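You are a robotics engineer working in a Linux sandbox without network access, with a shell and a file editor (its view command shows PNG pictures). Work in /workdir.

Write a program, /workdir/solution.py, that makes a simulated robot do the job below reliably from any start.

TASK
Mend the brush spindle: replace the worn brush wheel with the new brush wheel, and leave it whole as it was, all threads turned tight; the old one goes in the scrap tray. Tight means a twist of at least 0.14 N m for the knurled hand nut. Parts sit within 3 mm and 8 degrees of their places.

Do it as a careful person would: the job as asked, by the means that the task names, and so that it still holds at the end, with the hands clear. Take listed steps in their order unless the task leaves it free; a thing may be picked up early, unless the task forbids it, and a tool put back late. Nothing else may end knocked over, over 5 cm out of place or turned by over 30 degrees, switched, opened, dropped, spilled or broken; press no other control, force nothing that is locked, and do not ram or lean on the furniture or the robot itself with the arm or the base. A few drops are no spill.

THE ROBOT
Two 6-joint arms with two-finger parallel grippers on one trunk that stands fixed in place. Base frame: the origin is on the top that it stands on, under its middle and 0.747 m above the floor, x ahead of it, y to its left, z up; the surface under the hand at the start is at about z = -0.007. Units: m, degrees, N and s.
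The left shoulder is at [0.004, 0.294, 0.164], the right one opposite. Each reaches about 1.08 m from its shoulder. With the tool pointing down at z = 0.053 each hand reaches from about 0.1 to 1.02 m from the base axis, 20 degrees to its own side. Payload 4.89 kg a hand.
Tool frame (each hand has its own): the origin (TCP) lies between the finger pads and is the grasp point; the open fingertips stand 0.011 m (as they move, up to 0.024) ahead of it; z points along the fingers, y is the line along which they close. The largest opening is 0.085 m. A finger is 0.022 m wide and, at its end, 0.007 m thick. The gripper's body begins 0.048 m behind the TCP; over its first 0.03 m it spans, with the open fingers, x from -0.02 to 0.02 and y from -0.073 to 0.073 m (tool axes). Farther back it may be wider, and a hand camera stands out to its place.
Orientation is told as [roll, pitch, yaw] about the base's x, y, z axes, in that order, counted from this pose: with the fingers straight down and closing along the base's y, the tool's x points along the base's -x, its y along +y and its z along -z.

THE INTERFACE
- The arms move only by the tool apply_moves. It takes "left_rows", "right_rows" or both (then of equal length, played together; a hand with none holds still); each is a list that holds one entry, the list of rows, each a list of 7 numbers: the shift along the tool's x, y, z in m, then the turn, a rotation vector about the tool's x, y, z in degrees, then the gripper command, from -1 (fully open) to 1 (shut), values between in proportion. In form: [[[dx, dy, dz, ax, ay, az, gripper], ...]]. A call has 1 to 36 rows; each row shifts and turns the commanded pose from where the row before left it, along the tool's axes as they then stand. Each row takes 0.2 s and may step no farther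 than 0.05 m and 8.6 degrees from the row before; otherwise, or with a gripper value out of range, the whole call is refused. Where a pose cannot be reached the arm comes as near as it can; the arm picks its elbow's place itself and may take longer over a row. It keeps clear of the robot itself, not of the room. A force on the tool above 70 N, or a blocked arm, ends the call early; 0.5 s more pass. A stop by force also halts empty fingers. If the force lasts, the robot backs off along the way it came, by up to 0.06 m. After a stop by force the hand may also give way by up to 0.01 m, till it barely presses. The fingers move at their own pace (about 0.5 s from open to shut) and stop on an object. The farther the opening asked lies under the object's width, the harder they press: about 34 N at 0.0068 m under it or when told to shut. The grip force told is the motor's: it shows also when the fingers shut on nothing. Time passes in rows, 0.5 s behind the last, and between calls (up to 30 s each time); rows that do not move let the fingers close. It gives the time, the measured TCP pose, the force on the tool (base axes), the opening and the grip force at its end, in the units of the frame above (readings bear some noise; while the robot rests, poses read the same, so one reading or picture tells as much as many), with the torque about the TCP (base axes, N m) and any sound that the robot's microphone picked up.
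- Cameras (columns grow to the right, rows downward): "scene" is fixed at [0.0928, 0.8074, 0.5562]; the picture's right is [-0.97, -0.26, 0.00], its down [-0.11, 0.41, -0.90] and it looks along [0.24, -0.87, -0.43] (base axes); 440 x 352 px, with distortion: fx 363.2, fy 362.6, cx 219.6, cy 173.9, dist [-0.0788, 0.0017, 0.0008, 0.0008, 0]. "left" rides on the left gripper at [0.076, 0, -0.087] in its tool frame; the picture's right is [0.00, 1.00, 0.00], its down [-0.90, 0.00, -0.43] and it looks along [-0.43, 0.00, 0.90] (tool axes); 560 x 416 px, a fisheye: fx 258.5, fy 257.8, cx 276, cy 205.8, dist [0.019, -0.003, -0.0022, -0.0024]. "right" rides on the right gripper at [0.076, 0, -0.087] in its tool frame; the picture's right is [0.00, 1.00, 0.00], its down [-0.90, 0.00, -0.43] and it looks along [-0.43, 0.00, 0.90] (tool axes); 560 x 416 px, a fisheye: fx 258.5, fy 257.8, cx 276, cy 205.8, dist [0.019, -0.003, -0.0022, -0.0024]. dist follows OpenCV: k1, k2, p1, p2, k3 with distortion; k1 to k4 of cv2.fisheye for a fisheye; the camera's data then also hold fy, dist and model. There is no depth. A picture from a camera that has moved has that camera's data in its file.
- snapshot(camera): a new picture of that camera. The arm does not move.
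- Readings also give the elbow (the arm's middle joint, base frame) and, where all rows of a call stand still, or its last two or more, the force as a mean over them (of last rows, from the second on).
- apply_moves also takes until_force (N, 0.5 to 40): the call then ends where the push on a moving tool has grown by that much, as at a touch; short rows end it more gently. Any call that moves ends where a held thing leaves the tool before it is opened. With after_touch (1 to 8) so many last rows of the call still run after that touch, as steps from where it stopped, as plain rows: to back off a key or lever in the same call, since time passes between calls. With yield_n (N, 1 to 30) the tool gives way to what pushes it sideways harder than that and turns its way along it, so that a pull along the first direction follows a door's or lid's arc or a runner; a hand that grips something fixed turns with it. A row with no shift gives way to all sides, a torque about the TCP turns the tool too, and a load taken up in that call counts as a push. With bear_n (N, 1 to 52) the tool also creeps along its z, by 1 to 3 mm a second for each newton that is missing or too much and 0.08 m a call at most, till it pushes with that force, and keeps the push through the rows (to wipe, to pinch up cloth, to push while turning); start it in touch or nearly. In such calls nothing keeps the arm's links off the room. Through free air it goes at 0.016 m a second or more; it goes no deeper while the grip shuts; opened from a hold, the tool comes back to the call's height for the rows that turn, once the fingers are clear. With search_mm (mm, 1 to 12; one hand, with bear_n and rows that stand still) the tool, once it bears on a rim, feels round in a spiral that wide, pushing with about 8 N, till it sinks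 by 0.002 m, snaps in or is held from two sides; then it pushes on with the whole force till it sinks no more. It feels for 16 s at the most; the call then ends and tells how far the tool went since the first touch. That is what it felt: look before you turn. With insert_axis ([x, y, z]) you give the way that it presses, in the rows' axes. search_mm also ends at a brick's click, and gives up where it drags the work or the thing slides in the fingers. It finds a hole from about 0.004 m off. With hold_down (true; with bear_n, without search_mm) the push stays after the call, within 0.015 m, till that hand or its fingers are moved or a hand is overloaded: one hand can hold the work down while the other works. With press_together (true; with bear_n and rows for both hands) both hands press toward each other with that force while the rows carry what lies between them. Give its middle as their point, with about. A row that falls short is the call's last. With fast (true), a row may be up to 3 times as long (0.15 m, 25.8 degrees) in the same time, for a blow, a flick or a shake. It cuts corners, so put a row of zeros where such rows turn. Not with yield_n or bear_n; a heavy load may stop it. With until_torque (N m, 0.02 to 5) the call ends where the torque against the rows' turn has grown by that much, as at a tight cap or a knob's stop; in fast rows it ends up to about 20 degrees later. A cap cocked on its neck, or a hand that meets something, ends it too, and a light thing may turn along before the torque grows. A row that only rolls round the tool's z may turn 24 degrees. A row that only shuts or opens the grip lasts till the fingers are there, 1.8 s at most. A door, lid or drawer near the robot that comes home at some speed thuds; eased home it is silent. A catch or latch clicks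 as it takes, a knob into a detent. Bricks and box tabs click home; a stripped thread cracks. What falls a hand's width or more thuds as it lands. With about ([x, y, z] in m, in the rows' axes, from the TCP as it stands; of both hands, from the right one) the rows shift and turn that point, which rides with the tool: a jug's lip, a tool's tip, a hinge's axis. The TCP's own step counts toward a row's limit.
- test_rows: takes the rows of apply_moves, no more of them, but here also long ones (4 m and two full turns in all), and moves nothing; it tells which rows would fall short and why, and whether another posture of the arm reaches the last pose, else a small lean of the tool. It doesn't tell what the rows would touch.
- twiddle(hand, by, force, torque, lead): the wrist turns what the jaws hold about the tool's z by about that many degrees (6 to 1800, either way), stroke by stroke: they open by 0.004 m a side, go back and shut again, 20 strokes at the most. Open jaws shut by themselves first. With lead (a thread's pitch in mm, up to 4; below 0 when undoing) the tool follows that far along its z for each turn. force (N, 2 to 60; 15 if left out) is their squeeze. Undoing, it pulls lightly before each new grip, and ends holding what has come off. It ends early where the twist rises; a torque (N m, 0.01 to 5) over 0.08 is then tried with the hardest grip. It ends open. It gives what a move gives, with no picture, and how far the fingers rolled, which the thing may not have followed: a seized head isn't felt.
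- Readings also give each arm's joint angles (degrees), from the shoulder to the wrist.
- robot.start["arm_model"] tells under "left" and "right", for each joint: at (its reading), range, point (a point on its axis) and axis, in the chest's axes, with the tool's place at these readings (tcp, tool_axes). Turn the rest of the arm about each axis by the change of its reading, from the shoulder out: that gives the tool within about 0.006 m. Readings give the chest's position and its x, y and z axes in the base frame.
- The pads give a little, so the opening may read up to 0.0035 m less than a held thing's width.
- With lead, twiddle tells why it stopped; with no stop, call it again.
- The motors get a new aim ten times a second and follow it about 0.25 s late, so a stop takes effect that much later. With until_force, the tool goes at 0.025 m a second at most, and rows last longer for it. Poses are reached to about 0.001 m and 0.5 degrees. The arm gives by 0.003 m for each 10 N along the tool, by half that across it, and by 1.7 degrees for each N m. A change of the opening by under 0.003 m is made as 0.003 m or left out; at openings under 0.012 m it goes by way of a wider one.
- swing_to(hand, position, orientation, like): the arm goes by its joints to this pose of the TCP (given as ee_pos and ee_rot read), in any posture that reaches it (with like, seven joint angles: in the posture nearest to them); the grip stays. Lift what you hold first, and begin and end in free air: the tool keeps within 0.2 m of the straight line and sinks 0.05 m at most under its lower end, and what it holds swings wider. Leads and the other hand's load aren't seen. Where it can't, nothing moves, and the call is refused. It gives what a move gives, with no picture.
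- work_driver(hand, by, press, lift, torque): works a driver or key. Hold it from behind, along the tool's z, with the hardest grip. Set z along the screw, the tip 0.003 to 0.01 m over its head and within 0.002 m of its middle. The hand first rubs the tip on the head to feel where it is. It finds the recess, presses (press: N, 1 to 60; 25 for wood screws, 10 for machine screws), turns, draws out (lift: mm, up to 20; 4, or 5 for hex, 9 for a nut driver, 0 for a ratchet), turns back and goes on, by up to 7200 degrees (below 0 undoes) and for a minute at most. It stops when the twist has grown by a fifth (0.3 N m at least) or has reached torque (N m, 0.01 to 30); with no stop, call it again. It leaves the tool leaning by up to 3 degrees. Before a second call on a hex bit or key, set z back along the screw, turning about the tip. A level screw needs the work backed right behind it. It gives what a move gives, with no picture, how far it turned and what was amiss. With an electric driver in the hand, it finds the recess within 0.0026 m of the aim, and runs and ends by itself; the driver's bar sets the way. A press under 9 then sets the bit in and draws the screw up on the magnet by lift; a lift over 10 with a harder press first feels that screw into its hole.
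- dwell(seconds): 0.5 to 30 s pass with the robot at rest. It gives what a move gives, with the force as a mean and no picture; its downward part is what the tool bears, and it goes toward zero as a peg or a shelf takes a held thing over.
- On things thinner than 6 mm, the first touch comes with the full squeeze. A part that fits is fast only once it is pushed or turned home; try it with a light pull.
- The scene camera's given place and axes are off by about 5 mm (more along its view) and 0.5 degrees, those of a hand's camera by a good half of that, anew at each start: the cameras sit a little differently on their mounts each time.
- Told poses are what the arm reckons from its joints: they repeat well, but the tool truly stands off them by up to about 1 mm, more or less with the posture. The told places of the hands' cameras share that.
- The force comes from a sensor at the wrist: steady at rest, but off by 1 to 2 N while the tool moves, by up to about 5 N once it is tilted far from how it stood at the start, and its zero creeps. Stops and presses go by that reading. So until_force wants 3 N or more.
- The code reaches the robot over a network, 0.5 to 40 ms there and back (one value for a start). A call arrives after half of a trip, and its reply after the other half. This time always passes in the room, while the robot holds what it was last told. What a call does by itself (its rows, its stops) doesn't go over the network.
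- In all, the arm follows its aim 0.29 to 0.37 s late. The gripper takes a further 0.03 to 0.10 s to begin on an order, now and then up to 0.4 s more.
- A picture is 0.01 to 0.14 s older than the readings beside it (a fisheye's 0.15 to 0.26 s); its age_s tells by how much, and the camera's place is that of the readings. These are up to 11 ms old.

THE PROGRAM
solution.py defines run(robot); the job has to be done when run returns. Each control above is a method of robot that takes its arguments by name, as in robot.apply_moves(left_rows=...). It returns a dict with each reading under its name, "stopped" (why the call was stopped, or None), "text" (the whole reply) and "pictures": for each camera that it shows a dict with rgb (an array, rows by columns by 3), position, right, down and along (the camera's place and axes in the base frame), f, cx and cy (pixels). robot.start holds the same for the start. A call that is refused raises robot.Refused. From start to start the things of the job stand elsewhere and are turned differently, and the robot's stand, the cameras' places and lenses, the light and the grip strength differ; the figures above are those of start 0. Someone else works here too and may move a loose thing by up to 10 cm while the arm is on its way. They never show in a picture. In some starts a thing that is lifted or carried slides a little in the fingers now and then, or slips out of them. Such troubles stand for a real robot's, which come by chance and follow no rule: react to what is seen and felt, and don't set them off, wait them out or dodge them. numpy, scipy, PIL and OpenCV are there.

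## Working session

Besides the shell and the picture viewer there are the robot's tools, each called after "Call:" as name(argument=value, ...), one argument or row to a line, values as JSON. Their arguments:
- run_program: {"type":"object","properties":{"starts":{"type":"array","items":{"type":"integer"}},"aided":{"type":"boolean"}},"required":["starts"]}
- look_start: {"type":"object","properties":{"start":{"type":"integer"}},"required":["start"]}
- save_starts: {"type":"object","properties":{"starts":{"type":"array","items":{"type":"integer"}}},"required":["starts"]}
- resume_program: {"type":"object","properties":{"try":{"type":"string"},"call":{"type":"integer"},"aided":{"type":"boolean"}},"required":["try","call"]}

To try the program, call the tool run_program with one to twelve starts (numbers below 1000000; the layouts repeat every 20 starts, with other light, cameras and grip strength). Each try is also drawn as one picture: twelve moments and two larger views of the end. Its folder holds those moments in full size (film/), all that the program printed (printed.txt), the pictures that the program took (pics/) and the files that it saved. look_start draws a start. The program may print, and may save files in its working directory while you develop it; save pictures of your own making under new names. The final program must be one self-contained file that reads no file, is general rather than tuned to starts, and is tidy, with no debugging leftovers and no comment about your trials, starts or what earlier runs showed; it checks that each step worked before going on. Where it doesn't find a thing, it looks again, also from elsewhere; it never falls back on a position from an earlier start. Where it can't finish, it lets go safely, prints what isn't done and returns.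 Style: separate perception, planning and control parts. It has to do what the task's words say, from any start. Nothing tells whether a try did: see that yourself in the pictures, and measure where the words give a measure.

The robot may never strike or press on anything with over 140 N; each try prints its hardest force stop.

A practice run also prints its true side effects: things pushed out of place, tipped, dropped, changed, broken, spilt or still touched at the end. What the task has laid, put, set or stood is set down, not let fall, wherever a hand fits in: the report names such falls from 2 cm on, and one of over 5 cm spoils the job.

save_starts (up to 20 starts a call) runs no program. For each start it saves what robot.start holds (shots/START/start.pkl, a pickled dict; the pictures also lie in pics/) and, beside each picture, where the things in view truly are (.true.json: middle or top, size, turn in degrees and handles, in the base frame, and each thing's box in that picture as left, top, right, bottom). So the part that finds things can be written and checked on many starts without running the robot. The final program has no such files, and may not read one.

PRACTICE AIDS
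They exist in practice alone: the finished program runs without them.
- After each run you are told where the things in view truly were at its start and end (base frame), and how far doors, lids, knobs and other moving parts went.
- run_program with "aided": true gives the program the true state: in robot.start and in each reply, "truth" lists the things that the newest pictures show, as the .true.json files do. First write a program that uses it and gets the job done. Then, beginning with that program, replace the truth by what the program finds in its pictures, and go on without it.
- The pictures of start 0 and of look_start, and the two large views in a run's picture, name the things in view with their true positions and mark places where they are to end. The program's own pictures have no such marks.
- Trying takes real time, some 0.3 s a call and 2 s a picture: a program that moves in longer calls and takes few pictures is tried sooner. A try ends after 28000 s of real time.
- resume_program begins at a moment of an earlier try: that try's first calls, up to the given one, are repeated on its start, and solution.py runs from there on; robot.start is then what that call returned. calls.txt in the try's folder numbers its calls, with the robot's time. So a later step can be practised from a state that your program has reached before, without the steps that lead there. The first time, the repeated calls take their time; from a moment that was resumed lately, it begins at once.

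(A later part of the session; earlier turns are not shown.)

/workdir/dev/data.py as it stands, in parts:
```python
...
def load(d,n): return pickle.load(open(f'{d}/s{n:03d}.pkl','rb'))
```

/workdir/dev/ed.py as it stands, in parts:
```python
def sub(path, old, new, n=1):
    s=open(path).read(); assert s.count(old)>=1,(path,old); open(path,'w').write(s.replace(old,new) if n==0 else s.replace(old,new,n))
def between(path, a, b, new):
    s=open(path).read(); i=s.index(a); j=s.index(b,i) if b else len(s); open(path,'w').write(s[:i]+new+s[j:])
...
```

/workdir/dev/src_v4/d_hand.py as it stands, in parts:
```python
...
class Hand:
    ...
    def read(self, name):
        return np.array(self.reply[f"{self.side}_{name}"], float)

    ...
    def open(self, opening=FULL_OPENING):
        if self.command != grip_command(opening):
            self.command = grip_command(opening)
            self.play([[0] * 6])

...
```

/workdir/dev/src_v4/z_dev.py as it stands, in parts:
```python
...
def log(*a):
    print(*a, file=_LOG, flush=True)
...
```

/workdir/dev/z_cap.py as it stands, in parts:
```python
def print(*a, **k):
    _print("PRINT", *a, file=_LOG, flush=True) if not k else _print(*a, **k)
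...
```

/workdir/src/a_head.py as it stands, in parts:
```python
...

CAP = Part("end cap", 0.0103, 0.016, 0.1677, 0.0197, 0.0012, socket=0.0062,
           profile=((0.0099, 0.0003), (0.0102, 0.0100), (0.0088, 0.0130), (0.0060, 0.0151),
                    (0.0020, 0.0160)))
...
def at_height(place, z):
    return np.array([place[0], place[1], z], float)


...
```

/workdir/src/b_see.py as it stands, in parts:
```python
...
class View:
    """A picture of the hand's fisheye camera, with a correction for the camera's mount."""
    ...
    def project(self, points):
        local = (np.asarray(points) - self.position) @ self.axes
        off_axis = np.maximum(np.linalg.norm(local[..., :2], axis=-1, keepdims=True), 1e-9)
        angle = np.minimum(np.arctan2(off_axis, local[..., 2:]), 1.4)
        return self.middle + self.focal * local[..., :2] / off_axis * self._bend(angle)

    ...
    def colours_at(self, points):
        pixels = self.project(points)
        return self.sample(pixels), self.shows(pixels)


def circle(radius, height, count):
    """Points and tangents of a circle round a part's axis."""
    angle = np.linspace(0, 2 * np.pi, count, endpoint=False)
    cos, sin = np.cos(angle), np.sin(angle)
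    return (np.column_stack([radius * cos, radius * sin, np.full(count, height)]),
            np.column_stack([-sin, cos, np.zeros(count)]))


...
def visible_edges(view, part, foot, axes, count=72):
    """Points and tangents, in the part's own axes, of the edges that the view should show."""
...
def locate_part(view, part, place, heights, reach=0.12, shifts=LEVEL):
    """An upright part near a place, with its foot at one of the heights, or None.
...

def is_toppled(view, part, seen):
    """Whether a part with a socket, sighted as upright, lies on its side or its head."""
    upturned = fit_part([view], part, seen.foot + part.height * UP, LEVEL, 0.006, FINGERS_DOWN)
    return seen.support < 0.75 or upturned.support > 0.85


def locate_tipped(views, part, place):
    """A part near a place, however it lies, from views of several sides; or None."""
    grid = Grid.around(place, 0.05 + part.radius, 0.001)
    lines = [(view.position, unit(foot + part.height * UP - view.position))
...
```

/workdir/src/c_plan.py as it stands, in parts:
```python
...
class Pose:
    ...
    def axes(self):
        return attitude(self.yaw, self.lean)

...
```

```bash
cd /workdir; sed -n 1,330p src/e_job.py
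```

```text
# =======================================================================================
# Control: the job
# =======================================================================================

ATTEMPTS = 8
HOVER = 0.05
OVERLOOK = PIN_TOP + 0.04  # height of the empty hand over the spindle
SLIDE = 0.008              # a part may slide this far in the fingers; no thing is as thin
STROKE = 2 * ROLL_LIMIT
TIGHT = 0.30               # N m; the task asks for 0.14
# What to try when a part catches on the end of the shaft: shifts along and across the
# fingers' width, and a twist.
NUDGES = ((0, 0, 0), (0, 0, 9), (0, 0, -9), (0.0012, 0, 0), (-0.0012, 0, 0), (0, 0.0012, 0),
          (0, -0.0012, 0), (0, 0, 18), (0, 0, 27), (0, 0, -18), (0, 0, -27))


class Job:
    def __init__(self, robot):
        self.hand, self.idle_hand = Hand(robot, "left"), Hand(robot, "right")
        self.setbacks = (Trouble, robot.Refused, np.linalg.LinAlgError)
        self.bench = None
        self.hold = None

    def steps(self):
        """Each step can be begun anew after a setback."""
        yield "find the spindle, the tray and the new wheel", self.survey
        for part in (CAP, NUT, FLANGE, BUFFING, SPACER):
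            yield f"take off the {part.name}", partial(self.strip, part)
        yield "lay the worn brush wheel in the scrap tray", self.scrap
        yield "fit the new brush wheel", partial(self.fit, NEW)
        yield "fit the spacer and the buffing wheel", self.fit_spacer_and_wheel
        yield "fit the clamp flange", partial(self.fit, FLANGE)
        yield "screw the hand nut tight", self.fit_nut
        yield "press the end cap on", self.fit_cap
        yield "make sure that the worn brush wheel is still in the tray", self.scrap

    def attempt(self, step):
        """Do a step, clearing up after each setback; True if it worked."""
        for count in range(ATTEMPTS):
            try:
                if count:
                    self.recover()
                step()
                return True
            except self.setbacks as setback:
                print(f"Setback: {setback}")
        return False

    def recover(self):
        """Empty the hand, lift it clear and see whether the stand is still in its place."""
        hand, bench = self.hand, self.bench
        if bench is None:
            return
        if self.hold and apart(self.held_foot, bench.spindle) < 0.01:
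            on_thread = self.hold.part is NUT and self.held_height < THREAD_TOP + 0.0025
            if on_thread or not hand.holds(self.hold.part) or not self.lift_off():
                self.leave_on_spindle()
        if self.hold and hand.opening > 0.004:
            self.park()
        self.let_go()
        self.sight_on_spindle(max(bench.stack, key=bench.stack.get))

    def give_up(self):
        """Let go safely: if the part cannot be parked, lower it till it rests on something."""
        hand = self.hand
        if not self.attempt(self.recover):
            with suppress(*self.setbacks):
                if self.hold:
                    hand.feel(hand.pose.at(self.bench.table), TOUCH, CREEP)
                self.let_go()

    @property
    def held_foot(self):
        return self.hold.foot_at(self.hand.pose)

    @property
    def held_height(self):
        return self.held_foot[2] - self.bench.table

    # ----- getting about -----

    def travel(self, goal):
        """Go round whatever is in the way, gently with a part, and by feel where unsure."""
        hand, hold, bench = self.hand, self.hold, self.bench
        way = bench.route(hand.pose, goal, hand.opening, hold)
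        step, arrived = GENTLE if hold else BRISK, True
        if hold is None and bench.far_out(goal.tcp):
            arrived = not any(hand.feel(pose, TOUCH if pose is goal else PUSH) for pose in way)
            hand.correct_aim(0.5)
        elif (way[-2].tcp[2] > goal.tcp[2] + 0.005
              and bench.clearance(goal, hand.opening, hold) < CLEAR):
            hand.move(*way[:-1], step=step)
            arrived = hand.approach(goal)
        else:
            hand.move(*way, step=step)
        if not arrived:
            raise Trouble("something was in the way")

    def can_reach(self, pose):
        hand = self.hand
        way = self.bench.route(hand.pose, pose.shifted(HOVER * UP), hand.opening, self.hold)
        return hand.can_follow(way + [pose])

    def reachable(self, poses):
        """The first of some poses that the arm can go to, or None."""
        return next(filter(self.can_reach, islice(poses, 10)), None)

    def first_reachable(self, poses):
        pose = self.reachable(poses)
        if pose is None:
            raise Trouble("no free pose was within the arm's reach")
        return pose

    # ----- finding things -----

    def look_round(self):
        """Views of the whole table; asked for more, it adds views from further places."""
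        hand, views = self.hand, []
        for lookouts in LOOKOUTS:
            hand.open()
            for place in lookouts:
                goal = Pose(np.array(place))
                if self.bench:
                    self.travel(goal)
                else:
                    hand.move(hand.pose.at(goal.tcp[2]), goal)
                views.append(hand.look())
            yield views

    def survey(self):
        self.idle_hand.move(Pose(RIGHT_PARK))
        for views in self.look_round():
            cap = find_spindle(views)
            if cap is not None and chart_bench(views, cap):
                break
        else:
            raise Trouble("the spindle, the tray or the new wheel was not seen")
        self.bench = chart_bench(views, self.measure_cap(cap, views))
        if self.bench is None:
            raise Trouble("the tray or the new wheel was not seen")

    def measure_cap(self, cap, far_views):
        """The end cap's foot by sight and touch; this also corrects the camera's mount."""
        hand, views = self.hand, []
        for shift, yaw, lean in MOUNT_VIEWS:
            hand.play(hand.rows_through([Pose(cap + CAP.height * UP + shift, yaw, lean)], BRISK))
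            views.append(hand.look())
        _, cap = calibrate(views + far_views, cap)
        hand.move(Pose(cap + (ON_CAP + 0.008) * UP))
        hand.open(0.0)
        if not hand.feel(hand.pose.shifted(-0.018 * UP), 3.5, CREEP / 2):
            raise Trouble("the end cap was not felt where it was seen")
        hand.mount, cap = calibrate(views, at_height(cap, hand.tcp[2] - ON_CAP), height_known=True)
        hand.move(hand.pose.shifted(0.02 * UP))
        for view in far_views:
            view.remount(hand.mount)
        return cap

    def see_tray(self):
        """Find the tray anew; True if the worn wheel is seen to lie in it."""
        bench = self.bench
        for views in self.look_round():
            tray = find_tray(views, bench.table)
            if tray:
                bench.tray = tray
                foot = bench.loose.get(WORN)
                return (foot is not None and bench.in_tray(foot, margin=0.035)
                        and any(colour_match(view, WORN, foot) > 0.25 for view in views))
        raise Trouble("the scrap tray was not seen")

    def sight_on_spindle(self, part):
        """Whether a part is seen on the spindle. Follows the stand if two views show it moved."""
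        hand, bench = self.hand, self.bench
        hand.open()
        elsewhere = []
        for yaw in (0.0, 70.0, -70.0):
            self.travel(Pose(bench.spindle + OVERLOOK * UP, yaw))
            seen = locate_part(hand.look(), part, bench.spindle, bench.spindle_levels(part))
            note("spindle", part, seen, bench.seat(part))
            if seen is None:
                continue
            if abs(seen.foot[2] - bench.seat(part)[2]) < 0.003:
                if any(apart(seen.foot, foot) < 0.0015 for foot in elsewhere):
                    bench.spindle = at_height(seen.foot, bench.table)
                elsewhere.append(seen.foot)
            if apart(seen.foot, bench.spindle) < 0.0025:
                bench.put(part, seen.foot)
                return True
        return False

    def sight_loose(self, part, place):
        """Look for a part near a place and note where it is; gives the sighting if upright."""
        view = self.hand.look()
        seen = locate_part(view, part, place, self.bench.levels(part, place))
        note("table", part, seen, place)
        self.bench.loose.pop(part, None)
        if seen is None:
            return None
        self.bench.put(part, seen.foot)
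        return None if part.socket and is_toppled(view, part, seen) else seen

    def sight_tipped(self, part, place):
        """Look from up to three sides for a part near a place; gives the sighting or None."""
        views = []
        for pose in islice(filter(self.can_reach, self.bench.viewpoints(place)), 3):
            self.travel(pose)
            views.append(self.hand.look())
        return locate_tipped(views, part, place)

    def whereabouts(self, part):
        """Places on the table at which something looks like a lost part; far ones last."""
        bench, places = self.bench, []
        for views in self.look_round():
            places = [foot for foot in likely_places(views, part, bench.table)
                      if not bench.is_taken(foot)
                      and not any(shows_mat(view, part, foot) for view in views)]
            yield from islice(filterfalse(bench.far_out, places), 4)
        yield from islice(filter(bench.far_out, places), 3)

    def see_hold(self):
        """Correct the hold by a picture; gives the size of the correction."""
        hand, hold = self.hand, self.hold
        view = hand.look()
        self.check_hold()
        foot = hand.tcp + hand.axes @ hold.foot
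        seen = sight_held_part(view, hold.part, foot, hand.pose.yaw)
        note("hold", hold.part, seen, foot)
        if seen.support < 0.42:
            raise Trouble(f"the {hold.part.name} sits askew in the fingers")
        self.hold = replace(hold, foot=hand.axes.T @ (seen.foot - hand.tcp))
        return apart(seen.foot, foot)

    def check_hold(self):
        if not self.hand.holds(self.hold.part):
            raise Trouble(f"the {self.hold.part.name} slipped in the fingers")

    # ----- gripping and letting go -----

    def grip(self, part, foot, yaw):
        """Come down on a part and shut the fingers; True if they have it."""
        hand, hold = self.hand, Hold.planned(part)
        pose = hold.pose(foot, yaw)
        hand.move(pose.shifted(0.03 * UP))
        if part.keyed:
            hold = replace(hold, corner=bore_corner(hand.look(), part, foot) - yaw)
        hand.open(part.width + 0.018)
        if not (hand.approach(pose) and hand.shut_on(part)):
            self.let_go()
            return False
        self.hold = replace(hold, foot=hand.axes.T @ (foot - hand.tcp) * [1, 0, 1])
        return True

    def grip_on_spindle(self, part):
        """Grip a part if it is on the spindle; False if it is not."""
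        bench = self.bench
        if part in bench.loose:
            return False
        if self.sight_on_spindle(part) or part in bench.stack:
            foot = bench.spindle + bench.stack[part] * UP
            pose = self.first_reachable(bench.grips(Hold.planned(part), foot, ignored=["spindle"]))
            self.travel(pose.at(bench.table + OVERLOOK))
            if self.grip(part, foot, pose.yaw):
                if part in (BUFFING, WORN):
                    bench.corners.setdefault(part, self.hold.corner + pose.yaw)
                return True
        bench.forget(part)
        return False

    def grip_upright(self, part, foot):
        """Grip a part that lies flat near a place; True if the fingers have it."""
        for _ in range(3):
            pose = self.reachable(self.bench.grips(Hold.planned(part), foot))
            if pose is None:
                break
            self.travel(pose.shifted(HOVER * UP))
            seen = self.sight_loose(part, foot)
            if seen is None:
                break
            if np.linalg.norm(seen.foot - foot) < 0.008 and self.grip(part, seen.foot, pose.yaw):
                return True
            foot = seen.foot
        return False

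    def grip_roughly(self, part, place):
        """Grip and lift a part that lies tipped or cramped near a place; True if that worked."""
        hand = self.hand
        seen = self.sight_tipped(part, place)
        pose = seen and self.reachable(self.bench.rough_grips(part, seen.foot, seen.axes[:, 2]))
        if pose is None:
            return False
        hand.open(part.width + 0.018)
        self.travel(pose.shifted(HOVER * UP))
        if hand.feel(pose.shifted(-0.003 * UP), 3.5, CREEP):
            lengthening = fingertip_reach(part.width) - fingertip_reach(hand.opening)
            hand.move(hand.pose.shifted(lengthening * UP))
        hand.open(part.width - 0.006)
        if not (hand.opening > part.width - 0.003 and hand.shut_on(part)
                and not hand.feel(pose.shifted(HOVER * UP), PUSH)):
            self.let_go()
            return False
        self.hold = Hold.tipped(part, tilt_toward(part, seen.axes[:, 2], pose.yaw), pose.lean)
        return True

    def pick_up(self, part):
        """Find a loose part and grip it; one that lies awkwardly is first put straight."""
        loose = self.bench.loose
        self.hand.open()
        last_seen = [loose[part]] if part in loose else []
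        for place in chain(last_seen, self.whereabouts(part)):
            if self.grip_upright(part, place):
                return
            if self.grip_roughly(part, loose.pop(part, place)):
                self.park()
                if self.grip_upright(part, loose[part]):
                    return
        raise Trouble(f"the {part.name} was not found where it can be gripped")

    def let_go(self):
        """Open a little, rise clear, then open fully."""
        hand, bench = self.hand, self.bench
        self.hold = None
        hand.open(hand.opening + 0.018)
        height = bench.table + OVERLOOK
        if apart(hand.tcp, bench.spindle) > 0.03:
            height = min(height, hand.tcp[2] + HOVER)
        if height > hand.tcp[2] + 0.002:
            hand.move(hand.pose.at(height))
        hand.open()

    def leave_on_spindle(self):
```

```bash
cd /workdir; sed -n 331,580p src/e_job.py; cat src/z_dev.py dev/z_cap.py
```

```text
        self.bench.put(self.hold.part, self.held_foot)
        self.let_go()

    def touch_down(self, pose):
        """Lower the held part till it touches; gives how far above the pose that was."""
        hand = self.hand
        self.travel(pose.shifted(0.04 * UP))
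        if not (hand.feel(pose.shifted(0.016 * UP), TOUCH)
                or hand.feel(pose.shifted(-0.016 * UP), 4.0, CREEP)):
            raise Trouble(f"the {self.hold.part.name} did not come to stand")
        if hand.opening < 0.004:
            raise Trouble(f"the {self.hold.part.name} slipped out of the fingers")
        note("set", self.hold.part, Sighting(hand.tcp, None, 0), pose.tcp)
        return hand.tcp[2] - pose.tcp[2]

    def leave_lying(self):
        part, foot = self.hold.part, self.held_foot
        self.let_go()
        if not self.sight_loose(part, foot):
            raise Trouble(f"the {part.name} is not where it was set down")

    def park(self):
        """Set the held part down on a free spot.

        A touch far too early means that something lies there, unless it is just as early at
        the next spot, as when a spacer clings under the part.
        """
        hand, bench, expected, tried = self.hand, self.bench, 0.0, []
        for _ in range(4):
            pose = self.first_reachable(bench.parking_places(self.hold, hand.pose.yaw, tried))
            early = self.touch_down(pose)
            if early < SLIDE or abs(early - expected) < 0.003:
                return self.leave_lying()
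            expected = early
            tried.append(self.held_foot)
        raise Trouble(f"no free spot was found for the {self.hold.part.name}")

    # ----- taking the stack apart -----

    def lift_off(self):
        """Draw the held part straight up off the spindle; True if it came."""
        hand, part = self.hand, self.hold.part
        clear = hand.pose.shifted((self.bench.above_pin(part) - self.held_foot) * UP)
        if part is CAP:
            stopped = hand.play(hand.rows_through([clear], CREEP))
        else:
            stopped = hand.feel(clear, PUSH)
        return not stopped and hand.holds(part)

    def fetch(self, part):
        """Take a part from wherever it is."""
        if not self.grip_on_spindle(part):
            return self.pick_up(part)
        if part is NUT:
            self.unscrew()
        if not self.lift_off():
            self.check_hold()
            raise Trouble(f"the {part.name} did not come off the spindle")
        self.bench.forget(part)

    def regrip_nut(self, roll):
        """Take the nut anew with the last joint at the given angle."""
        hand = self.hand
        if abs(hand.last_joint - roll) < 10:
            return
        pose = Pose(at_height(self.bench.spindle, hand.pose.tcp[2])).rolled_to(roll)
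        hand.open(NUT.width + 0.012)
        hand.roll(hand.pose.yaw - pose.yaw)
        hand.move(pose)
        hand.shut_on(NUT)
        self.check_hold()
        self.hold = replace(self.hold, foot=self.hold.foot * [0, 0, 1])

    def resists_pull(self):
        """Whether what is held stays where it is under a light pull."""
        hand = self.hand
        start = hand.pose
        resists = hand.feel(start.shifted(0.004 * UP), 4.0, CREEP / 2)
        self.check_hold()
        if resists:
            hand.move(start)
        return resists

    def unscrew(self):
        for _ in range(12):
            if self.held_height > THREAD_TOP - 0.001 and not self.resists_pull():
                return
            self.regrip_nut(-ROLL_LIMIT)
            if self.hand.roll(-STROKE, -PITCH * STROKE / 360):
                raise Trouble("the hand nut did not turn")
        raise Trouble("the hand nut did not come off its thread")

    def strip(self, part):
        if part is SPACER and self.bench.stands_on_spacer(BUFFING):
            self.bench.forget(SPACER)
        else:
            self.fetch(part)
            self.park()

    def scrap(self):
        """Lay the worn wheel in the tray, till it is seen to lie there."""
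        bench = self.bench
        for _ in range(3):
            if self.see_tray():
                return
            self.fetch(WORN)
            poses = bench.grips(self.hold, bench.tray[0], self.hand.pose.yaw, ignored=["tray"])
            if self.touch_down(self.first_reachable(poses)) > SLIDE:
                raise Trouble("the worn brush wheel did not reach the floor of the tray")
            self.leave_lying()
        raise Trouble("the worn brush wheel is not in the tray")

    # ----- building it up again -----

    def bring_over_pin(self):
        """Carry the held part to above the pin, turned as it has to go on."""
        bench, part = self.bench, self.hold.part
        self.see_hold()
        if part is NUT:
            yaw = Pose(bench.seat(NUT)).rolled_to(ROLL_LIMIT).yaw
        else:
            yaws = (bench.shaft_corner - self.hold.corner + np.arange(0, 360, 60) if part.keyed
                    else np.arange(0, 360, 15))
            yaw = self.first_reachable(
                bench.grips(self.hold, bench.seat(part), yaws=yaws, ignored=["spindle"])).yaw
        self.travel(self.hold.pose(bench.above_pin(part), yaw))
        if self.see_hold() > 0.0012:
            raise Trouble(f"the {part.name} slid in the fingers")
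        self.hand.move(self.hold.pose(bench.above_pin(part) - 0.006 * UP, yaw))

    def slide_down(self, depth):
        """Lower the held part till it stops; True if its foot has then reached `depth`."""
        hand = self.hand
        for force, limits in [(TOUCH, {})] + 4 * [(PUSH, {"yield_n": 3.0})]:
            before = self.held_height
            beyond = hand.pose.shifted((min(depth - before, 0.0) - 0.006) * UP)
            touched = hand.feel(beyond, force, CREEP, **limits)
            self.check_hold()
            note("lower", self.hold.part, Sighting(self.held_foot, None, 0), self.bench.spindle + depth * UP)
            if not touched and self.held_height < depth - 0.003:
                raise Trouble(f"the {self.hold.part.name} found nothing to rest on")
            if self.held_height < depth + 0.0022:
                return True
            if limits and before - self.held_height < 0.001:
                break
        return False

    def thread_on(self, part, depth):
        """Bring a part from wherever it is down the spindle, till its foot rests at `depth`."""
        hand, bench = self.hand, self.bench
        if not self.grip_on_spindle(part):
            self.pick_up(part)
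            self.bring_over_pin()
        yaw = hand.pose.yaw
        for along, across, twist in NUDGES:
            if twist and not part.keyed:
                continue
            if along or across or twist:
                foot = bench.spindle + turn(yaw * UP) @ (along, across, self.held_height + 0.004)
                hand.feel(hand.pose.shifted(0.004 * UP), PUSH)
                hand.feel(self.hold.pose(foot, yaw + twist), TOUCH)
            if self.slide_down(depth):
                return
            if self.held_height < SHAFT_TOP - 0.008:
                break
        if part is not CAP and self.held_height < depth + SLIDE:
            self.leave_on_spindle()
            raise Trouble(f"the {part.name} stopped short or slid, and needs a new grip")
        raise Trouble(f"the {part.name} did not go down the shaft")

    def fit(self, part):
        self.thread_on(part, part.seat)
        self.leave_on_spindle()

    def fit_spacer_and_wheel(self):
        """A spacer that clings under the wheel goes on with it; the wheel's height proves it."""
        bench = self.bench
        if not bench.stands_on_spacer(BUFFING) and BUFFING not in bench.stack:
            self.fit(SPACER)
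        self.fit(BUFFING)

    def fit_nut(self):
        hand = self.hand
        self.thread_on(NUT, THREAD_TOP)
        for stroke in range(12):
            self.regrip_nut(ROLL_LIMIT)
            if hand.roll(STROKE, PITCH * STROKE / 360, until_torque=0.09) and self.tighten():
                break
            if stroke == 0 and not self.resists_pull():
                self.lift_off()
                raise Trouble("the hand nut did not take its thread")
        else:
            raise Trouble("the hand nut did not come tight")
        note("nut", NUT, Sighting(self.held_foot, None, 0), self.bench.seat(NUT))
        if self.held_height > NUT.seat + 0.003:
            self.unscrew()
            raise Trouble("the hand nut jammed above its seat")
        self.leave_on_spindle()

    def tighten(self):
        """Turn on in small steps as far as the wrist can; True once the twist is reached."""
        hand = self.hand
        while hand.last_joint > -ROLL_LIMIT:
            hand.roll(4.0 if hand.read("ft_torque")[2] < 0.6 * TIGHT else 1.0)
            self.check_hold()
            if hand.read("ft_torque")[2] > TIGHT:
                hand.rest()
                if hand.read("ft_torque")[2] > 0.9 * TIGHT:
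                    return True
        return False

    def fit_cap(self):
        """Set the cap on the pin, then press on it with the shut fingers till it snaps."""
        hand = self.hand
        hand.sounds = ""
        self.thread_on(CAP, CAP.seat + 0.002)
        self.leave_on_spindle()
        top = replace(hand.pose, tcp=self.bench.seat(CAP) + ON_CAP * UP)
        hand.open(0.0)
        hand.move(top.shifted(0.006 * UP))
        for force in (15, 25, 40):
            hand.feel(top.shifted(-0.02 * UP), force, CREEP)
            note("cap " + hand.sounds, CAP, Sighting(hand.tcp, None, 0), top.tcp)
            if "snap" in hand.sounds:
                break
        hand.move(top.shifted(0.1 * UP))
        hand.open()
        if "snap" not in hand.sounds:
            self.fetch(CAP)
            raise Trouble("the end cap did not snap on")


def run(robot):
    job = Job(robot)
    steps = list(job.steps())
    for index, (name, step) in enumerate(steps):
        log("STEP", name)
        if not job.attempt(step):
            job.give_up()
            print("Not done: " + "; ".join(name for name, _ in steps[index:]))
            return
    print("The spindle is mended and the worn wheel lies in the scrap tray.")


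import pickle, time, traceback, sys
_T0 = time.time()
_LOG = open("log.txt", "w")
_STATE = {"truth": {}, "n": 0, "snap": 0, "t": 0}
def log(*a):
    print(*a, file=_LOG, flush=True)
def _f(x, k=1, d=1):
    return "[" + " ".join(f"{v*k:.{d}f}" for v in np.ravel(x)) + "]"
_NAMES = {"end cap": "end cap", "hand nut": "knurled hand nut", "spacer": "brass spacer", "lower spacer": "brass spacer"}
_print = print
def print(*a, **k):
    if not k:
        _print("PRINT", *a, file=_LOG, flush=True); a = (_STATE["n"], str(a[0])[:130])
    _print(*a, **k)
def note(tag, part, seen, expected):
    if seen is None:
        return log("NOTE", tag, part.name, f"snap {_STATE['snap'] - 1}", "UNSEEN")
    t = _STATE["truth"].get(_NAMES.get(part.name, part.name))
    err = "" if t is None else f"vs truth {_f(seen.foot + part.height / 2 * UP - t['centre'], 1000)} tilt {t['tilt']} yaw {t['yaw']}"
    log("NOTE", tag, part.name, f"snap {_STATE['snap'] - 1}", _f(seen.foot - expected, 1000), f"sup {seen.support:.2f}", err)
def _truth(part):
    t = _STATE["truth"].get(_NAMES.get(part.name, part.name))
    return t and f"truth {_f(t['centre'], 1000, 0)} tilt {t['tilt']} yaw {t['yaw']}"
class Proxy:
    def __init__(s, r):
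        s.r = r; s.start = r.start; s.Refused = r.Refused; s.last = r.start
    def __getattr__(s, name):
        def call(**kw):
            who = ">".join(f.name for f in traceback.extract_stack()[-6:-1] if f.name not in ("run", "play", "<module>", "_run"))
            out = getattr(s.r, name)(**kw)
            _STATE["n"] += 1
            if "truth" in out:
                _STATE["truth"] = {t["name"]: t for t in out["truth"]}
            if name == "snapshot":
                pic = dict(out["pictures"][kw["camera"]]); L = s.last
                pic.update(ee_pos=L["left_ee_pos"], ee_rot=L["left_ee_rot"], opening=L["left_opening"], truth=out.get("truth"), who=who, mount=_STATE["job"].hand.mount, hold=_STATE["job"].hold and astuple(_STATE["job"].hold), spindle=_STATE["job"].bench and _STATE["job"].bench.spindle)
                pickle.dump(pic, open(f"s{_STATE['snap']:03d}.pkl", "wb")); log(_STATE["n"], "SNAP", _STATE["snap"], who); _STATE["snap"] += 1
            elif name == "test_rows":
                log(_STATE["n"], "TEST", out["text"][:150].replace("\n", " "))
            else:
                s.last = L = out
                extra = {a: b for a, b in L.items() if not a.startswith(("left", "right", "chest", "stopped")) and a not in ("text", "pictures", "truth", "time", "arm_model")}
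                hold = _STATE["job"].hold; w = ""
                t = hold and _STATE["truth"].get(_NAMES.get(hold.part.name, hold.part.name))
                if t:
                    R = attitude(*L["left_ee_rot"][::-1]); H = turn(L["left_ee_rot"][2] * UP)
                    w = f"| in hand {_f(H.T @ (np.array(t['centre']) - hold.part.height / 2 * UP - L['left_ee_pos'] - R @ hold.foot), 1000)} t{t['tilt']}"
                log(_STATE["n"], f"t{L['time']}", who[-38:], _f(L["left_ee_pos"], 1000), _f(L["left_ee_rot"]), "F", _f(L.get("left_mean force", L["left_wrist_force"])), "Tz", L["left_ft_torque"][2], "op", L["left_opening"], L["left_gripper_force"], ("STOP " + L["stopped"][:130]) if L["stopped"] else "", extra or "", w)
            return out
        return call
_run = run
_init = Job.__init__
def _init2(self, robot):
    _STATE["job"] = self; _init(self, robot)
Job.__init__ = _init2
def run(robot):
    p = Proxy(robot)
    try:
        _run(p)
    except Exception as e:
        log(traceback.format_exc()); print("FAILED", repr(e)[:200])
        if isinstance(e, Trouble):
            _STATE["job"].hand.look()
    print(f"robot {p.last['time']} s, real {time.time() - _T0:.0f} s, calls {_STATE['n']}")
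_locate_tipped = locate_tipped
def locate_tipped(views, part, place):
    seen = _locate_tipped(views, part, place)
    log("TIPPED", part.name, _f(place, 1000), _STATE["snap"] - len(views), len(views), seen and (_f(seen.foot, 1000), _f(seen.axes[:, 2], 1, 2), round(seen.support, 2)), _truth(part))
    return seen

def print(*a, **k):
    _print("PRINT", *a, file=_LOG, flush=True) if not k else _print(*a, **k)
def _run(robot):
    global ATTEMPTS
    job = Job(robot); hand = job.hand
    rng = np.random.default_rng(int(abs(robot.start["left_ee_pos"][0] * 1e4)))
    for name, step in list(job.steps())[:3]:
        log("STEP", name)
        if not job.attempt(step):
            return
    bench = job.bench; ATTEMPTS = 4; lost = set()
    for part in (CAP, NUT, CAP, CAP, NUT, CAP, CAP):
        if part in lost: continue
        try:
            if not job.attempt(lambda: job.fetch(part)):
                lost.add(part); continue
            job.hold = replace(job.hold, lean=rng.uniform(35, 55))
            job.travel(job.first_reachable(bench.parking_places(job.hold, 0.0)).shifted(rng.uniform(0.05, 0.12) * UP))
            hand.move(replace(hand.pose, lean=hand.pose.lean + 20))
            hand.open(hand.opening + 0.012); hand.rest(); job.hold = None
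            hand.move(replace(hand.pose, lean=30))
            log("TRIAL", "drop", part.name, "call", _STATE["n"], "snap", _STATE["snap"])
            job.recover()
            log("LIES", _truth(part))
            ok = job.attempt(lambda: (job.fetch(part), job.park()))
            log("RESULT", "drop", part.name, ok, "call", _STATE["n"], _truth(part))
            if not ok: lost.add(part); job.give_up()
        except (Trouble, KeyError) as e:
            log("SETUP FAILED", part.name, e); job.give_up()
    for name, step in list(job.steps())[10:12]:
        log("STEP", name); log("TRIAL", name, job.attempt(step), _truth(NUT))
```

```bash
cd /workdir; grep -h "^NOTE table end cap" runs/036_start*/log.txt | awk '{print}' | cut -c1-130 | grep -v UNSEEN | grep "tilt 1[67]" | head -30; ls runs/036_start12 | head -5; cat dev/tip2.py
```

```text
NOTE table end cap snap 54 [-39.7 -0.9 0.0] sup 0.88 vs truth [0.7 0.2 0.5] tilt 166 yaw 101.0
NOTE table end cap snap 55 [1.5 -0.3 0.0] sup 0.71 vs truth [2.2 -0.1 0.5] tilt 166 yaw 101.0
NOTE table end cap snap 59 [3.2 -0.7 0.2] sup 0.99 vs truth [2.2 0.3 0.5] tilt 173 yaw 101.0
NOTE table end cap snap 60 [0.7 -0.0 0.0] sup 1.00 vs truth [2.9 0.3 0.5] tilt 173 yaw 101.0
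NOTE table end cap snap 61 [0.9 0.4 0.1] sup 1.00 vs truth [0.9 2.4 0.5] tilt 173 yaw -168.0
NOTE table end cap snap 73 [1.9 -1.8 0.0] sup 0.96 vs truth [2.8 0.5 0.5] tilt 173 yaw -168.0
NOTE table end cap snap 75 [58.8 39.8 0.0] sup 1.00 vs truth [3.6 1.3 0.5] tilt 173 yaw -148.0
NOTE table end cap snap 76 [-1.1 -1.0 0.0] sup 0.93 vs truth [2.6 0.3 0.5] tilt 173 yaw -148.0
NOTE table end cap snap 77 [-8.3 -7.1 1.2] sup 0.92 vs truth [1.7 1.9 0.5] tilt 173 yaw -98.0
NOTE table end cap snap 78 [0.3 0.0 0.0] sup 0.96 vs truth [2.0 1.9 0.5] tilt 173 yaw -98.0
NOTE table end cap snap 84 [1.9 2.5 -3.2] sup 0.88 vs truth [1.9 -3.5 0.5] tilt 166 yaw -16.0
NOTE table end cap snap 85 [1.3 3.9 0.0] sup 0.78 vs truth [3.2 0.5 0.5] tilt 166 yaw -16.0
NOTE table end cap snap 86 [-0.2 -0.4 0.3] sup 0.85 vs truth [2.8 1.6 0.5] tilt 173 yaw 19.0
NOTE table end cap snap 90 [0.5 -1.0 0.0] sup 0.99 vs truth [3.3 0.6 0.5] tilt 173 yaw 19.0
NOTE table end cap snap 93 [-0.8 -1.4 0.0] sup 0.92 vs truth [3.2 -0.4 0.5] tilt 173 yaw 3.0
NOTE table end cap snap 95 [-0.3 0.2 0.0] sup 0.93 vs truth [2.9 -0.2 0.5] tilt 173 yaw 3.0
NOTE table end cap snap 98 [-0.6 -2.0 0.3] sup 0.89 vs truth [2.4 1.0 0.5] tilt 173 yaw 48.0
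NOTE table end cap snap 100 [0.5 -1.0 0.0] sup 0.90 vs truth [2.9 -0.0 0.5] tilt 173 yaw 48.0
NOTE table end cap snap 103 [-1.0 -1.4 0.6] sup 0.96 vs truth [3.0 -0.4 0.5] tilt 173 yaw 23.0
NOTE table end cap snap 105 [0.1 0.1 0.0] sup 0.89 vs truth [3.0 -0.3 0.5] tilt 173 yaw 23.0
NOTE table end cap snap 176 [1.0 2.6 -3.7] sup 0.86 vs truth [2.0 -3.4 0.2] tilt 166 yaw -8.0
NOTE table end cap snap 177 [0.8 3.8 0.0] sup 0.76 vs truth [2.8 0.5 0.2] tilt 166 yaw -8.0
NOTE table end cap snap 178 [2.1 2.5 0.7] sup 0.89 vs truth [3.1 -0.5 0.2] tilt 166 yaw -8.0
NOTE table end cap snap 179 [-0.3 1.6 0.0] sup 0.76 vs truth [2.8 1.1 0.2] tilt 166 yaw -8.0
NOTE table end cap snap 192 [12.4 15.4 -1.5] sup 1.00 vs truth [0.4 0.4 0.2] tilt 166 yaw 9.0
NOTE table end cap snap 193 [2.4 0.8 0.0] sup 0.72 vs truth [2.8 1.2 0.2] tilt 166 yaw 9.0
NOTE table end cap snap 198 [0.1 0.2 0.0] sup 0.79 vs truth [2.9 1.3 0.2] tilt 166 yaw 9.0
NOTE table end cap snap 199 [1.8 -1.7 0.9] sup 0.85 vs truth [1.8 2.3 0.2] tilt 173 yaw 59.0
NOTE table end cap snap 263 [-0.0 -3.8 0.0] sup 1.00 vs truth [1.8 -1.6 0.2] tilt 173 yaw 59.0
NOTE table end cap snap 266 [0.0 0.4 0.1] sup 0.94 vs truth [3.0 0.4 0.2] tilt 173 yaw 106.0
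calls.txt
film
film.png
log.txt
pics
import pickle,sys
src=open('src/a_head.py').read()+open('src/b_see.py').read()+open('src/c_plan.py').read()
exec(src.replace("    return seen if near and","    globals().update(LAST=seen); print('lines',len(lines),'foot',(seen.foot*1000).round(),seen.axes[:,2].round(2),'sup',round(seen.support,2),'match',round(match,2),near)\n    return seen if near and"))
from PIL import Image
rows=[]
for r,n,part,place in (('032_start6',95,FLANGE,(419.4,155.3,-5.2)),('032_start10',85,SPACER,(520,123.2,-7.4))):
    P=[pickle.load(open(f'runs/{r}/s{i:03d}.pkl','rb')) for i in range(n,n+3)]
    V=[View(p,p['mount']) for p in P]; place=np.array(place)/1000; LAST=None
    locate_tipped(V,part,place); s=LAST; tiles=[]
    for v,p in zip(V,P):
        c=v.project(place+0.01*UP).astype(int); k=2; w=60
        im=np.ascontiguousarray(cv2.resize(np.asarray(p['rgb'],np.uint8)[c[1]-w:c[1]+w,c[0]-w:c[0]+w],None,fx=k,fy=k,interpolation=cv2.INTER_CUBIC))
        if s:
            pts,_=visible_edges(v,part,s.foot,s.axes,36)
            for q in v.project(s.foot+pts@s.axes.T): cv2.circle(im,tuple(((q-c+w+.5)*k).astype(int).tolist()),1,(255,0,0),-1)
        tiles.append(im)
    rows.append(np.hstack(tiles))
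Image.fromarray(np.vstack(rows)).save('dev/tip2.png')
for i in range(3):
    for t in pickle.load(open(f'runs/032_start1/s{i:03d}.pkl','rb'))['truth']:
        if t['name']=='leaflet': L=t
print(L)
```

```bash
cd /workdir; cat > dev/capv.py <<'E'
import pickle,sys
exec(open('src/a_head.py').read()+open('src/b_see.py').read()+open('src/c_plan.py').read())
from PIL import Image
tiles=[]
for r,n in [('036_start12',i) for i in (54,60,76,86,90,95)]+[('036_start15',i) for i in (177,193,198,266)]+[('036_start12',i) for i in (31,32)]:
    p=pickle.load(open(f'runs/{r}/s{n:03d}.pkl','rb'))
    v=View(p,p['mount']); t=[t for t in p['truth'] if t['name']=='end cap']
    if not t: print('none',r,n); t=None; continue
    t=t[0]
    c=v.project(np.array(t['centre'])).astype(int); k=3; w=30
    im=np.ascontiguousarray(cv2.resize(np.asarray(p['rgb'],np.uint8)[c[1]-w:c[1]+w,c[0]-w:c[0]+w],None,fx=k,fy=k,interpolation=cv2.INTER_CUBIC))
    cv2.putText(im,f"{n} t{t['tilt']}",(2,12),0,.4,(255,255,255))
    tiles.append(im)
while len(tiles)%6: tiles.append(tiles[0]*0)
Image.fromarray(np.vstack([np.hstack(tiles[i:i+6]) for i in range(0,len(tiles),6)])).save('dev/capv.png')
E
python3 dev/capv.py
```

```text
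Traceback (most recent call last):
  File "/workdir/dev/capv.py", line 15, in <module>
    Image.fromarray(np.vstack([np.hstack(tiles[i:i+6]) for i in range(0,len(tiles),6)])).save('dev/capv.png')
                    ~~~~~~~~~^^^^^^^^^^^^^^^^^^^^^^^^^^^^^^^^^^^^^^^^^^^^^^^^^^^^^^^^^^
ValueError: all the input array dimensions except for the concatenation axis must match exactly, but along dimension 1, the array at index 0 has size 1080 and the array at index 1 has size 1056
```

View /workdir/dev/capv.png

```text
The path /workdir/dev/capv.png does not exist. Please provide a valid path.
```

```bash
cd /workdir; sed -i 's/None,fx=k,fy=k,/(2*w*k,2*w*k),/' dev/capv.py; python3 dev/capv.py
```

```text
(no output)
```

View /workdir/dev/capv.png

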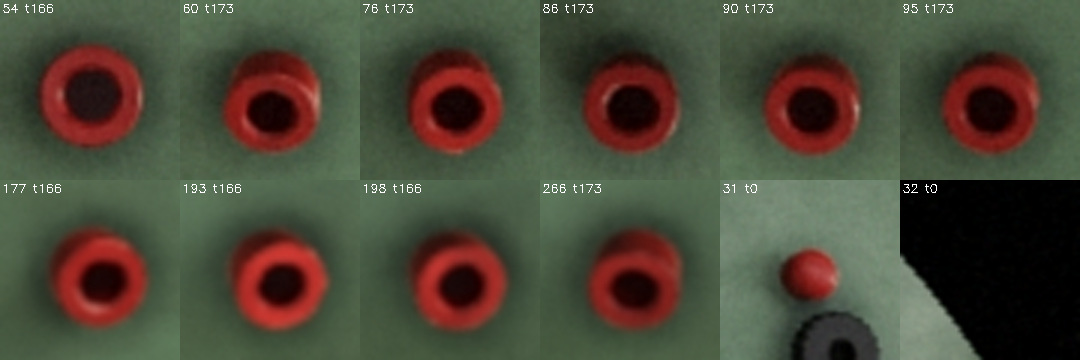

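```bash
cd /workdir; cat > dev/capt.py <<'E'
import pickle,sys,glob,re
exec(open('src/a_head.py').read()+open('src/b_see.py').read()+open('src/c_plan.py').read())
from multiprocessing import Pool
jobs=[]
for d in sorted(glob.glob('runs/029*')+glob.glob('runs/031*')+glob.glob('runs/036*')+glob.glob('runs/028*')+glob.glob('runs/027*')):
    try: L=open(d+'/log.txt').read()
    except: continue
    for m in re.finditer(r'^NOTE table end cap snap (\d+) \[.*tilt (\d+)',L,re.M): jobs.append((d,int(m[1]),int(m[2])))
def f(j):
    d,n,tilt=j
    try: p=pickle.load(open(f'{d}/s{n:03d}.pkl','rb'))
    except: return None
    v=View(p,p['mount']); t=[t for t in p['truth'] if t['name']=='end cap']
    if not t: return None
    place=at_height(t[0]['centre'],p['spindle'][2])
    seen=locate_part(v,CAP,place,[place[2]],0.02)
    if seen is None: return None
    disc=np.array([circle(r,0.013,24)[0] for r in np.linspace(0.001,0.007,7)])
    red=v.colours_at(seen.foot+disc)[0][...,0]
    lo,hi=np.percentile(red,[15,85])
    return d[5:],n,t[0]['tilt'],round(seen.support,2),round(lo/hi,2)
with Pool(6) as P: R=[r for r in P.map(f,jobs) if r]
for name,sel in (('up',lambda t:t<10),('side',lambda t:10<=t<140),('head',lambda t:t>=140)):
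    S=[r for r in R if sel(r[2])]
    print(name,len(S),'support',np.percentile([r[3] for r in S],[0,5,50,95,100]),'ratio',np.percentile([r[4] for r in S],[0,5,50,95,100]))
print(sorted([r for r in R if r[2]<10],key=lambda r:r[3])[:5])
print([r[3:] for r in R if 10<=r[2]<140])
E
time python3 dev/capt.py; grep -h TIPPED runs/036*/log.txt | grep "end cap" | cut -c1-170
```

```text
up 82 support [0.89 0.94 1.   1.   1.  ] ratio [0.64 0.68 0.8  0.87 0.9 ]
side 21 support [0.63 0.65 0.71 0.84 0.9 ] ratio [0.63 0.66 0.76 0.84 0.85]
head 38 support [0.71  0.754 0.925 1.    1.   ] ratio [0.14   0.15   0.18   0.2615 0.29  ]
[('036_start12', 27, 0, 0.89, np.float64(0.73)), ('029_start56', 11, 0, 0.92, np.float64(0.68)), ('031_start74', 47, 0, 0.93, np.float64(0.65)), ('031_start78', 11, 0, 0.93, np.float64(0.8)), ('027_start37', 11, 0, 0.94, np.float64(0.65))]
[(0.69, np.float64(0.68)), (0.63, np.float64(0.81)), (0.78, np.float64(0.63)), (0.74, np.float64(0.79)), (0.76, np.float64(0.81)), (0.78, np.float64(0.69)), (0.76, np.float64(0.74)), (0.9, np.float64(0.73)), (0.74, np.float64(0.7)), (0.84, np.float64(0.66)), (0.79, np.float64(0.68)), (0.71, np.float64(0.84)), (0.67, np.float64(0.85)), (0.74, np.float64(0.74)), (0.68, np.float64(0.83)), (0.71, np.float64(0.79)), (0.68, np.float64(0.78)), (0.69, np.float64(0.81)), (0.65, np.float64(0.76)), (0.7, np.float64(0.74)), (0.71, np.float64(0.79))]
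TIPPED end cap [391.3 280.6 -6.5] 17 3 None truth [394 621 3] tilt 90 yaw -53.0
TIPPED end cap [398.2 623.2 -6.5] 24 3 ('[401.6 627.0 2.8]', '[-0.81 -0.59 -0.04]', 0.84) truth [394 621 3] tilt 90 yaw -53.0
TIPPED end cap [330.1 239.7 -6.5] 44 3 None truth [474 390 1] tilt 0 yaw -3.0
TIPPED end cap [353.2 278.9 -6.5] 56 3 ('[352.8 279.7 -2.5]', '[-0.25 -0.08 0.97]', 0.89) truth [351 279 1] tilt 166 yaw 101.0
TIPPED end cap [431.5 285.3 -6.5] 81 3 ('[422.5 286.0 0.4]', '[0.85 -0.47 0.25]', 0.78) truth [426 282 3] tilt 104 yaw 51.0
TIPPED end cap [289.4 60.2 -2.8] 17 3 None truth [499 457 7] tilt 90 yaw -84.0
TIPPED end cap [290.7 60.3 -2.8] 27 3 ('[284.6 65.2 9.5]', '[0.73 -0.68 0.01]', 0.84) truth [290 60 7] tilt 90 yaw -131.0
TIPPED end cap [390.9 319.9 -2.8] 47 3 None truth [741 361 7] tilt 90 yaw 126.0
TIPPED end cap [251.7 122.0 -2.8] 61 3 None truth [482 334 7] tilt 90 yaw 145.0
TIPPED end cap [251.3 121.0 -2.8] 135 3 None truth [166 -140 7] tilt 90 yaw 62.0
TIPPED end cap [168.9 -139.3 -2.8] 141 3 ('[172.0 -137.2 5.6]', '[-0.57 -0.66 0.49]', 0.72) truth [166 -140 7] tilt 90 yaw 62.0
TIPPED end cap [168.9 -139.3 -2.8] 147 3 ('[172.5 -137.3 6.0]', '[-0.59 -0.66 0.46]', 0.74) truth [166 -140 7] tilt 90 yaw 62.0
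TIPPED end cap [168.5 -139.5 -2.8] 157 3 ('[170.7 -136.5 4.7]', '[-0.25 -0.75 0.61]', 0.71) truth [166 -140 7] tilt 90 yaw 62.0
TIPPED end cap [168.5 -139.5 -2.8] 163 3 ('[170.1 -136.6 4.1]', '[-0.21 -0.76 0.61]', 0.74) truth [166 -140 7] tilt 90 yaw 62.0
TIPPED end cap [168.8 -140.0 -2.8] 173 3 ('[159.9 -138.3 3.4]', '[0.85 -0.51 0.14]', 0.73) truth [166 -140 7] tilt 90 yaw 62.0
TIPPED end cap [251.8 124.1 -2.8] 182 3 None truth [310 234 7] tilt 90 yaw -2.0
TIPPED end cap [313.0 232.2 -2.8] 189 3 ('[311.6 230.9 1.6]', '[-0.17 0.32 0.93]', 0.83) truth [310 234 7] tilt 90 yaw -2.0
TIPPED end cap [490.7 159.8 -8.8] 17 3 None truth [365 392 -1] tilt 173 yaw -80.0
TIPPED end cap [417.9 204.3 -8.8] 39 3 ('[415.3 199.0 1.0]', '[0.41 0.91 0.02]', 0.98) truth [419 206 1] tilt 90 yaw -23.0
TIPPED end cap [490.1 159.2 -8.8] 48 3 None truth [692 298 1] tilt 90 yaw 86.0
TIPPED end cap [693.2 296.3 -8.8] 58 3 ('[699.4 298.2 0.9]', '[-1.00 0.04 0.01]', 0.99) truth [692 298 1] tilt 90 yaw 86.0
TIPPED end cap [693.3 296.5 -8.8] 72 3 ('[699.3 298.4 1.4]', '[-1.00 0.04 0.02]', 0.98) truth [692 298 1] tilt 90 yaw 86.0
TIPPED end cap [693.5 296.5 -8.8] 86 3 ('[699.5 298.4 1.2]', '[-1.00 0.03 0.01]', 1.0) truth [692 298 1] tilt 90 yaw 86.0
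TIPPED end cap [693.4 296.1 -8.8] 100 3 ('[699.6 298.0 1.4]', '[-1.00 0.05 -0.01]', 0.98) truth [692 298 1] tilt 90 yaw 86.0
TIPPED end cap [693.3 296.7 -8.8] 216 3 ('[699.5 298.2 1.1]', '[-1.00 0.07 0.00]', 1.0) truth [692 298 1] tilt 90 yaw 86.0
TIPPED end cap [693.3 296.5 -8.8] 230 3 ('[699.5 298.4 1.1]', '[-1.00 0.02 0.00]', 0.98) truth [692 298 1] tilt 90 yaw 86.0
TIPPED end cap [693.0 296.6 -8.8] 244 3 ('[699.6 298.1 1.1]', '[-1.00 0.04 -0.01]', 1.0) truth [692 298 1] tilt 90 yaw 86.0
TIPPED end cap [693.2 296.2 -8.8] 258 3 ('[699.3 298.6 2.2]', '[-1.00 0.02 -0.01]', 1.0) truth [692 298 1] tilt 90 yaw 86.0
real	0m3.098s
user	0m5.043s
sys	0m0.301s
```

```bash
cd /workdir; cat > /tmp/e.py <<'E'
exec(open('dev/ed.py').read())
sub(A,"socket=0.0062","socket=0.0053")
between(B,"def is_toppled","def locate_tipped",'''def is_toppled(view, part, seen):
    """Whether a part that was sighted as upright fits badly, or shows its dark socket."""
    face = np.array([circle(r, 0.8 * part.height, 24)[0]
                     for r in np.linspace(0.1, 0.7, 7) * part.radius])
    dim, bright = np.percentile(view.colours_at(seen.foot + face)[0].max(axis=-1), [15, 85])
    return seen.support < 0.8 or dim < 0.45 * bright


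''')
E
python3 /tmp/e.py; grep -n -A9 "^def is_toppled" src/b_see.py
cat > dev/capo.py <<'E'
import pickle,sys,glob,re
src=open('src/a_head.py').read()+open('src/b_see.py').read()+open('src/c_plan.py').read()
exec(src)
from PIL import Image
from multiprocessing import Pool
J=[('036_start12',24),('036_start12',56),('036_start12',81),('036_start15',27),('036_start15',141),('036_start15',157),('036_start15',173),('036_start15',189),('036_start18',39),('036_start18',58)]
def f(j):
    r,n=j
    P=[pickle.load(open(f'runs/{r}/s{i:03d}.pkl','rb')) for i in range(n,n+3)]
    V=[View(p,p['mount']) for p in P]
    t=[t for p in P for t in p['truth'] if t['name']=='end cap'][0]
    place=at_height(t['centre'],P[0]['spindle'][2])
    s=locate_tipped(V,CAP,place); tiles=[]
    print(r,n,t['tilt'],s and (s.axes[:,2].round(2),round(s.support,2),((s.foot+s.axes[:,2]*0.008-t['centre'])*1000).round(1)))
    for v,p in zip(V,P):
        c=v.project(np.array(t['centre'])).astype(int); k=2; w=30
        im=np.ascontiguousarray(cv2.resize(np.asarray(p['rgb'],np.uint8)[c[1]-w:c[1]+w,c[0]-w:c[0]+w],(2*w*k,2*w*k),interpolation=cv2.INTER_CUBIC))
        if s:
            pts,_=visible_edges(v,CAP,s.foot,s.axes,20)
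            for q in v.project(s.foot+pts@s.axes.T): cv2.circle(im,tuple(((q-c+w+.5)*k).astype(int).tolist()),1,(255,255,0),-1)
        tiles.append(im)
    return np.hstack(tiles+[tiles[0][:,:8]*0])
with Pool(6) as P: R=P.map(f,J)
Image.fromarray(np.vstack([np.hstack(R[i:i+2]) for i in range(0,len(R),2)])).save('dev/capo.png')
E
python3 dev/capo.py
```

```text
342:def is_toppled(view, part, seen):
343-    """Whether a part that was sighted as upright fits badly, or shows its dark socket."""
344-    face = np.array([circle(r, 0.8 * part.height, 24)[0]
345-                     for r in np.linspace(0.1, 0.7, 7) * part.radius])
346-    dim, bright = np.percentile(view.colours_at(seen.foot + face)[0].max(axis=-1), [15, 85])
347-    return seen.support < 0.8 or dim < 0.45 * bright
348-
349-
350-def locate_tipped(views, part, place):
351-    """A part near a place, however it lies, from views of several sides; or None."""
036_start12 56 166 (array([-0.26, -0.05,  0.96]), 0.89, array([-0.2,  0. ,  4.3]))
036_start15 27 90 (array([ 0.73, -0.68,  0.01]), 0.83, array([ 0.5, -0.2,  2.6]))
036_start15 141 90 (array([-0.86,  0.5 ,  0.08]), 0.84, array([-0.3, -0.2,  1.5]))
036_start15 189 90 (array([-0.16,  0.34,  0.93]), 0.82, array([ 0.3, -0.6,  2. ]))
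036_start15 157 90 (array([-0.24, -0.76,  0.61]), 0.72, array([ 2.8, -2.5,  2.6]))
036_start18 39 90 (array([0.41, 0.91, 0.02]), 0.98, array([-0.5,  0.3,  0.2]))
036_start12 24 90 (array([-0.76, -0.65, -0.02]), 0.8, array([ 1.2,  1.6, -1.2]))
036_start15 173 90 (array([ 0.85, -0.51,  0.15]), 0.7, array([ 0.7, -2.3, -2.6]))
036_start12 81 104 (array([ 0.85, -0.47,  0.23]), 0.79, array([ 3.2,  0.4, -0.5]))
036_start18 58 90 (array([-1.  ,  0.04,  0.01]), 0.99, array([-0.6,  0.5, -0.1]))
```

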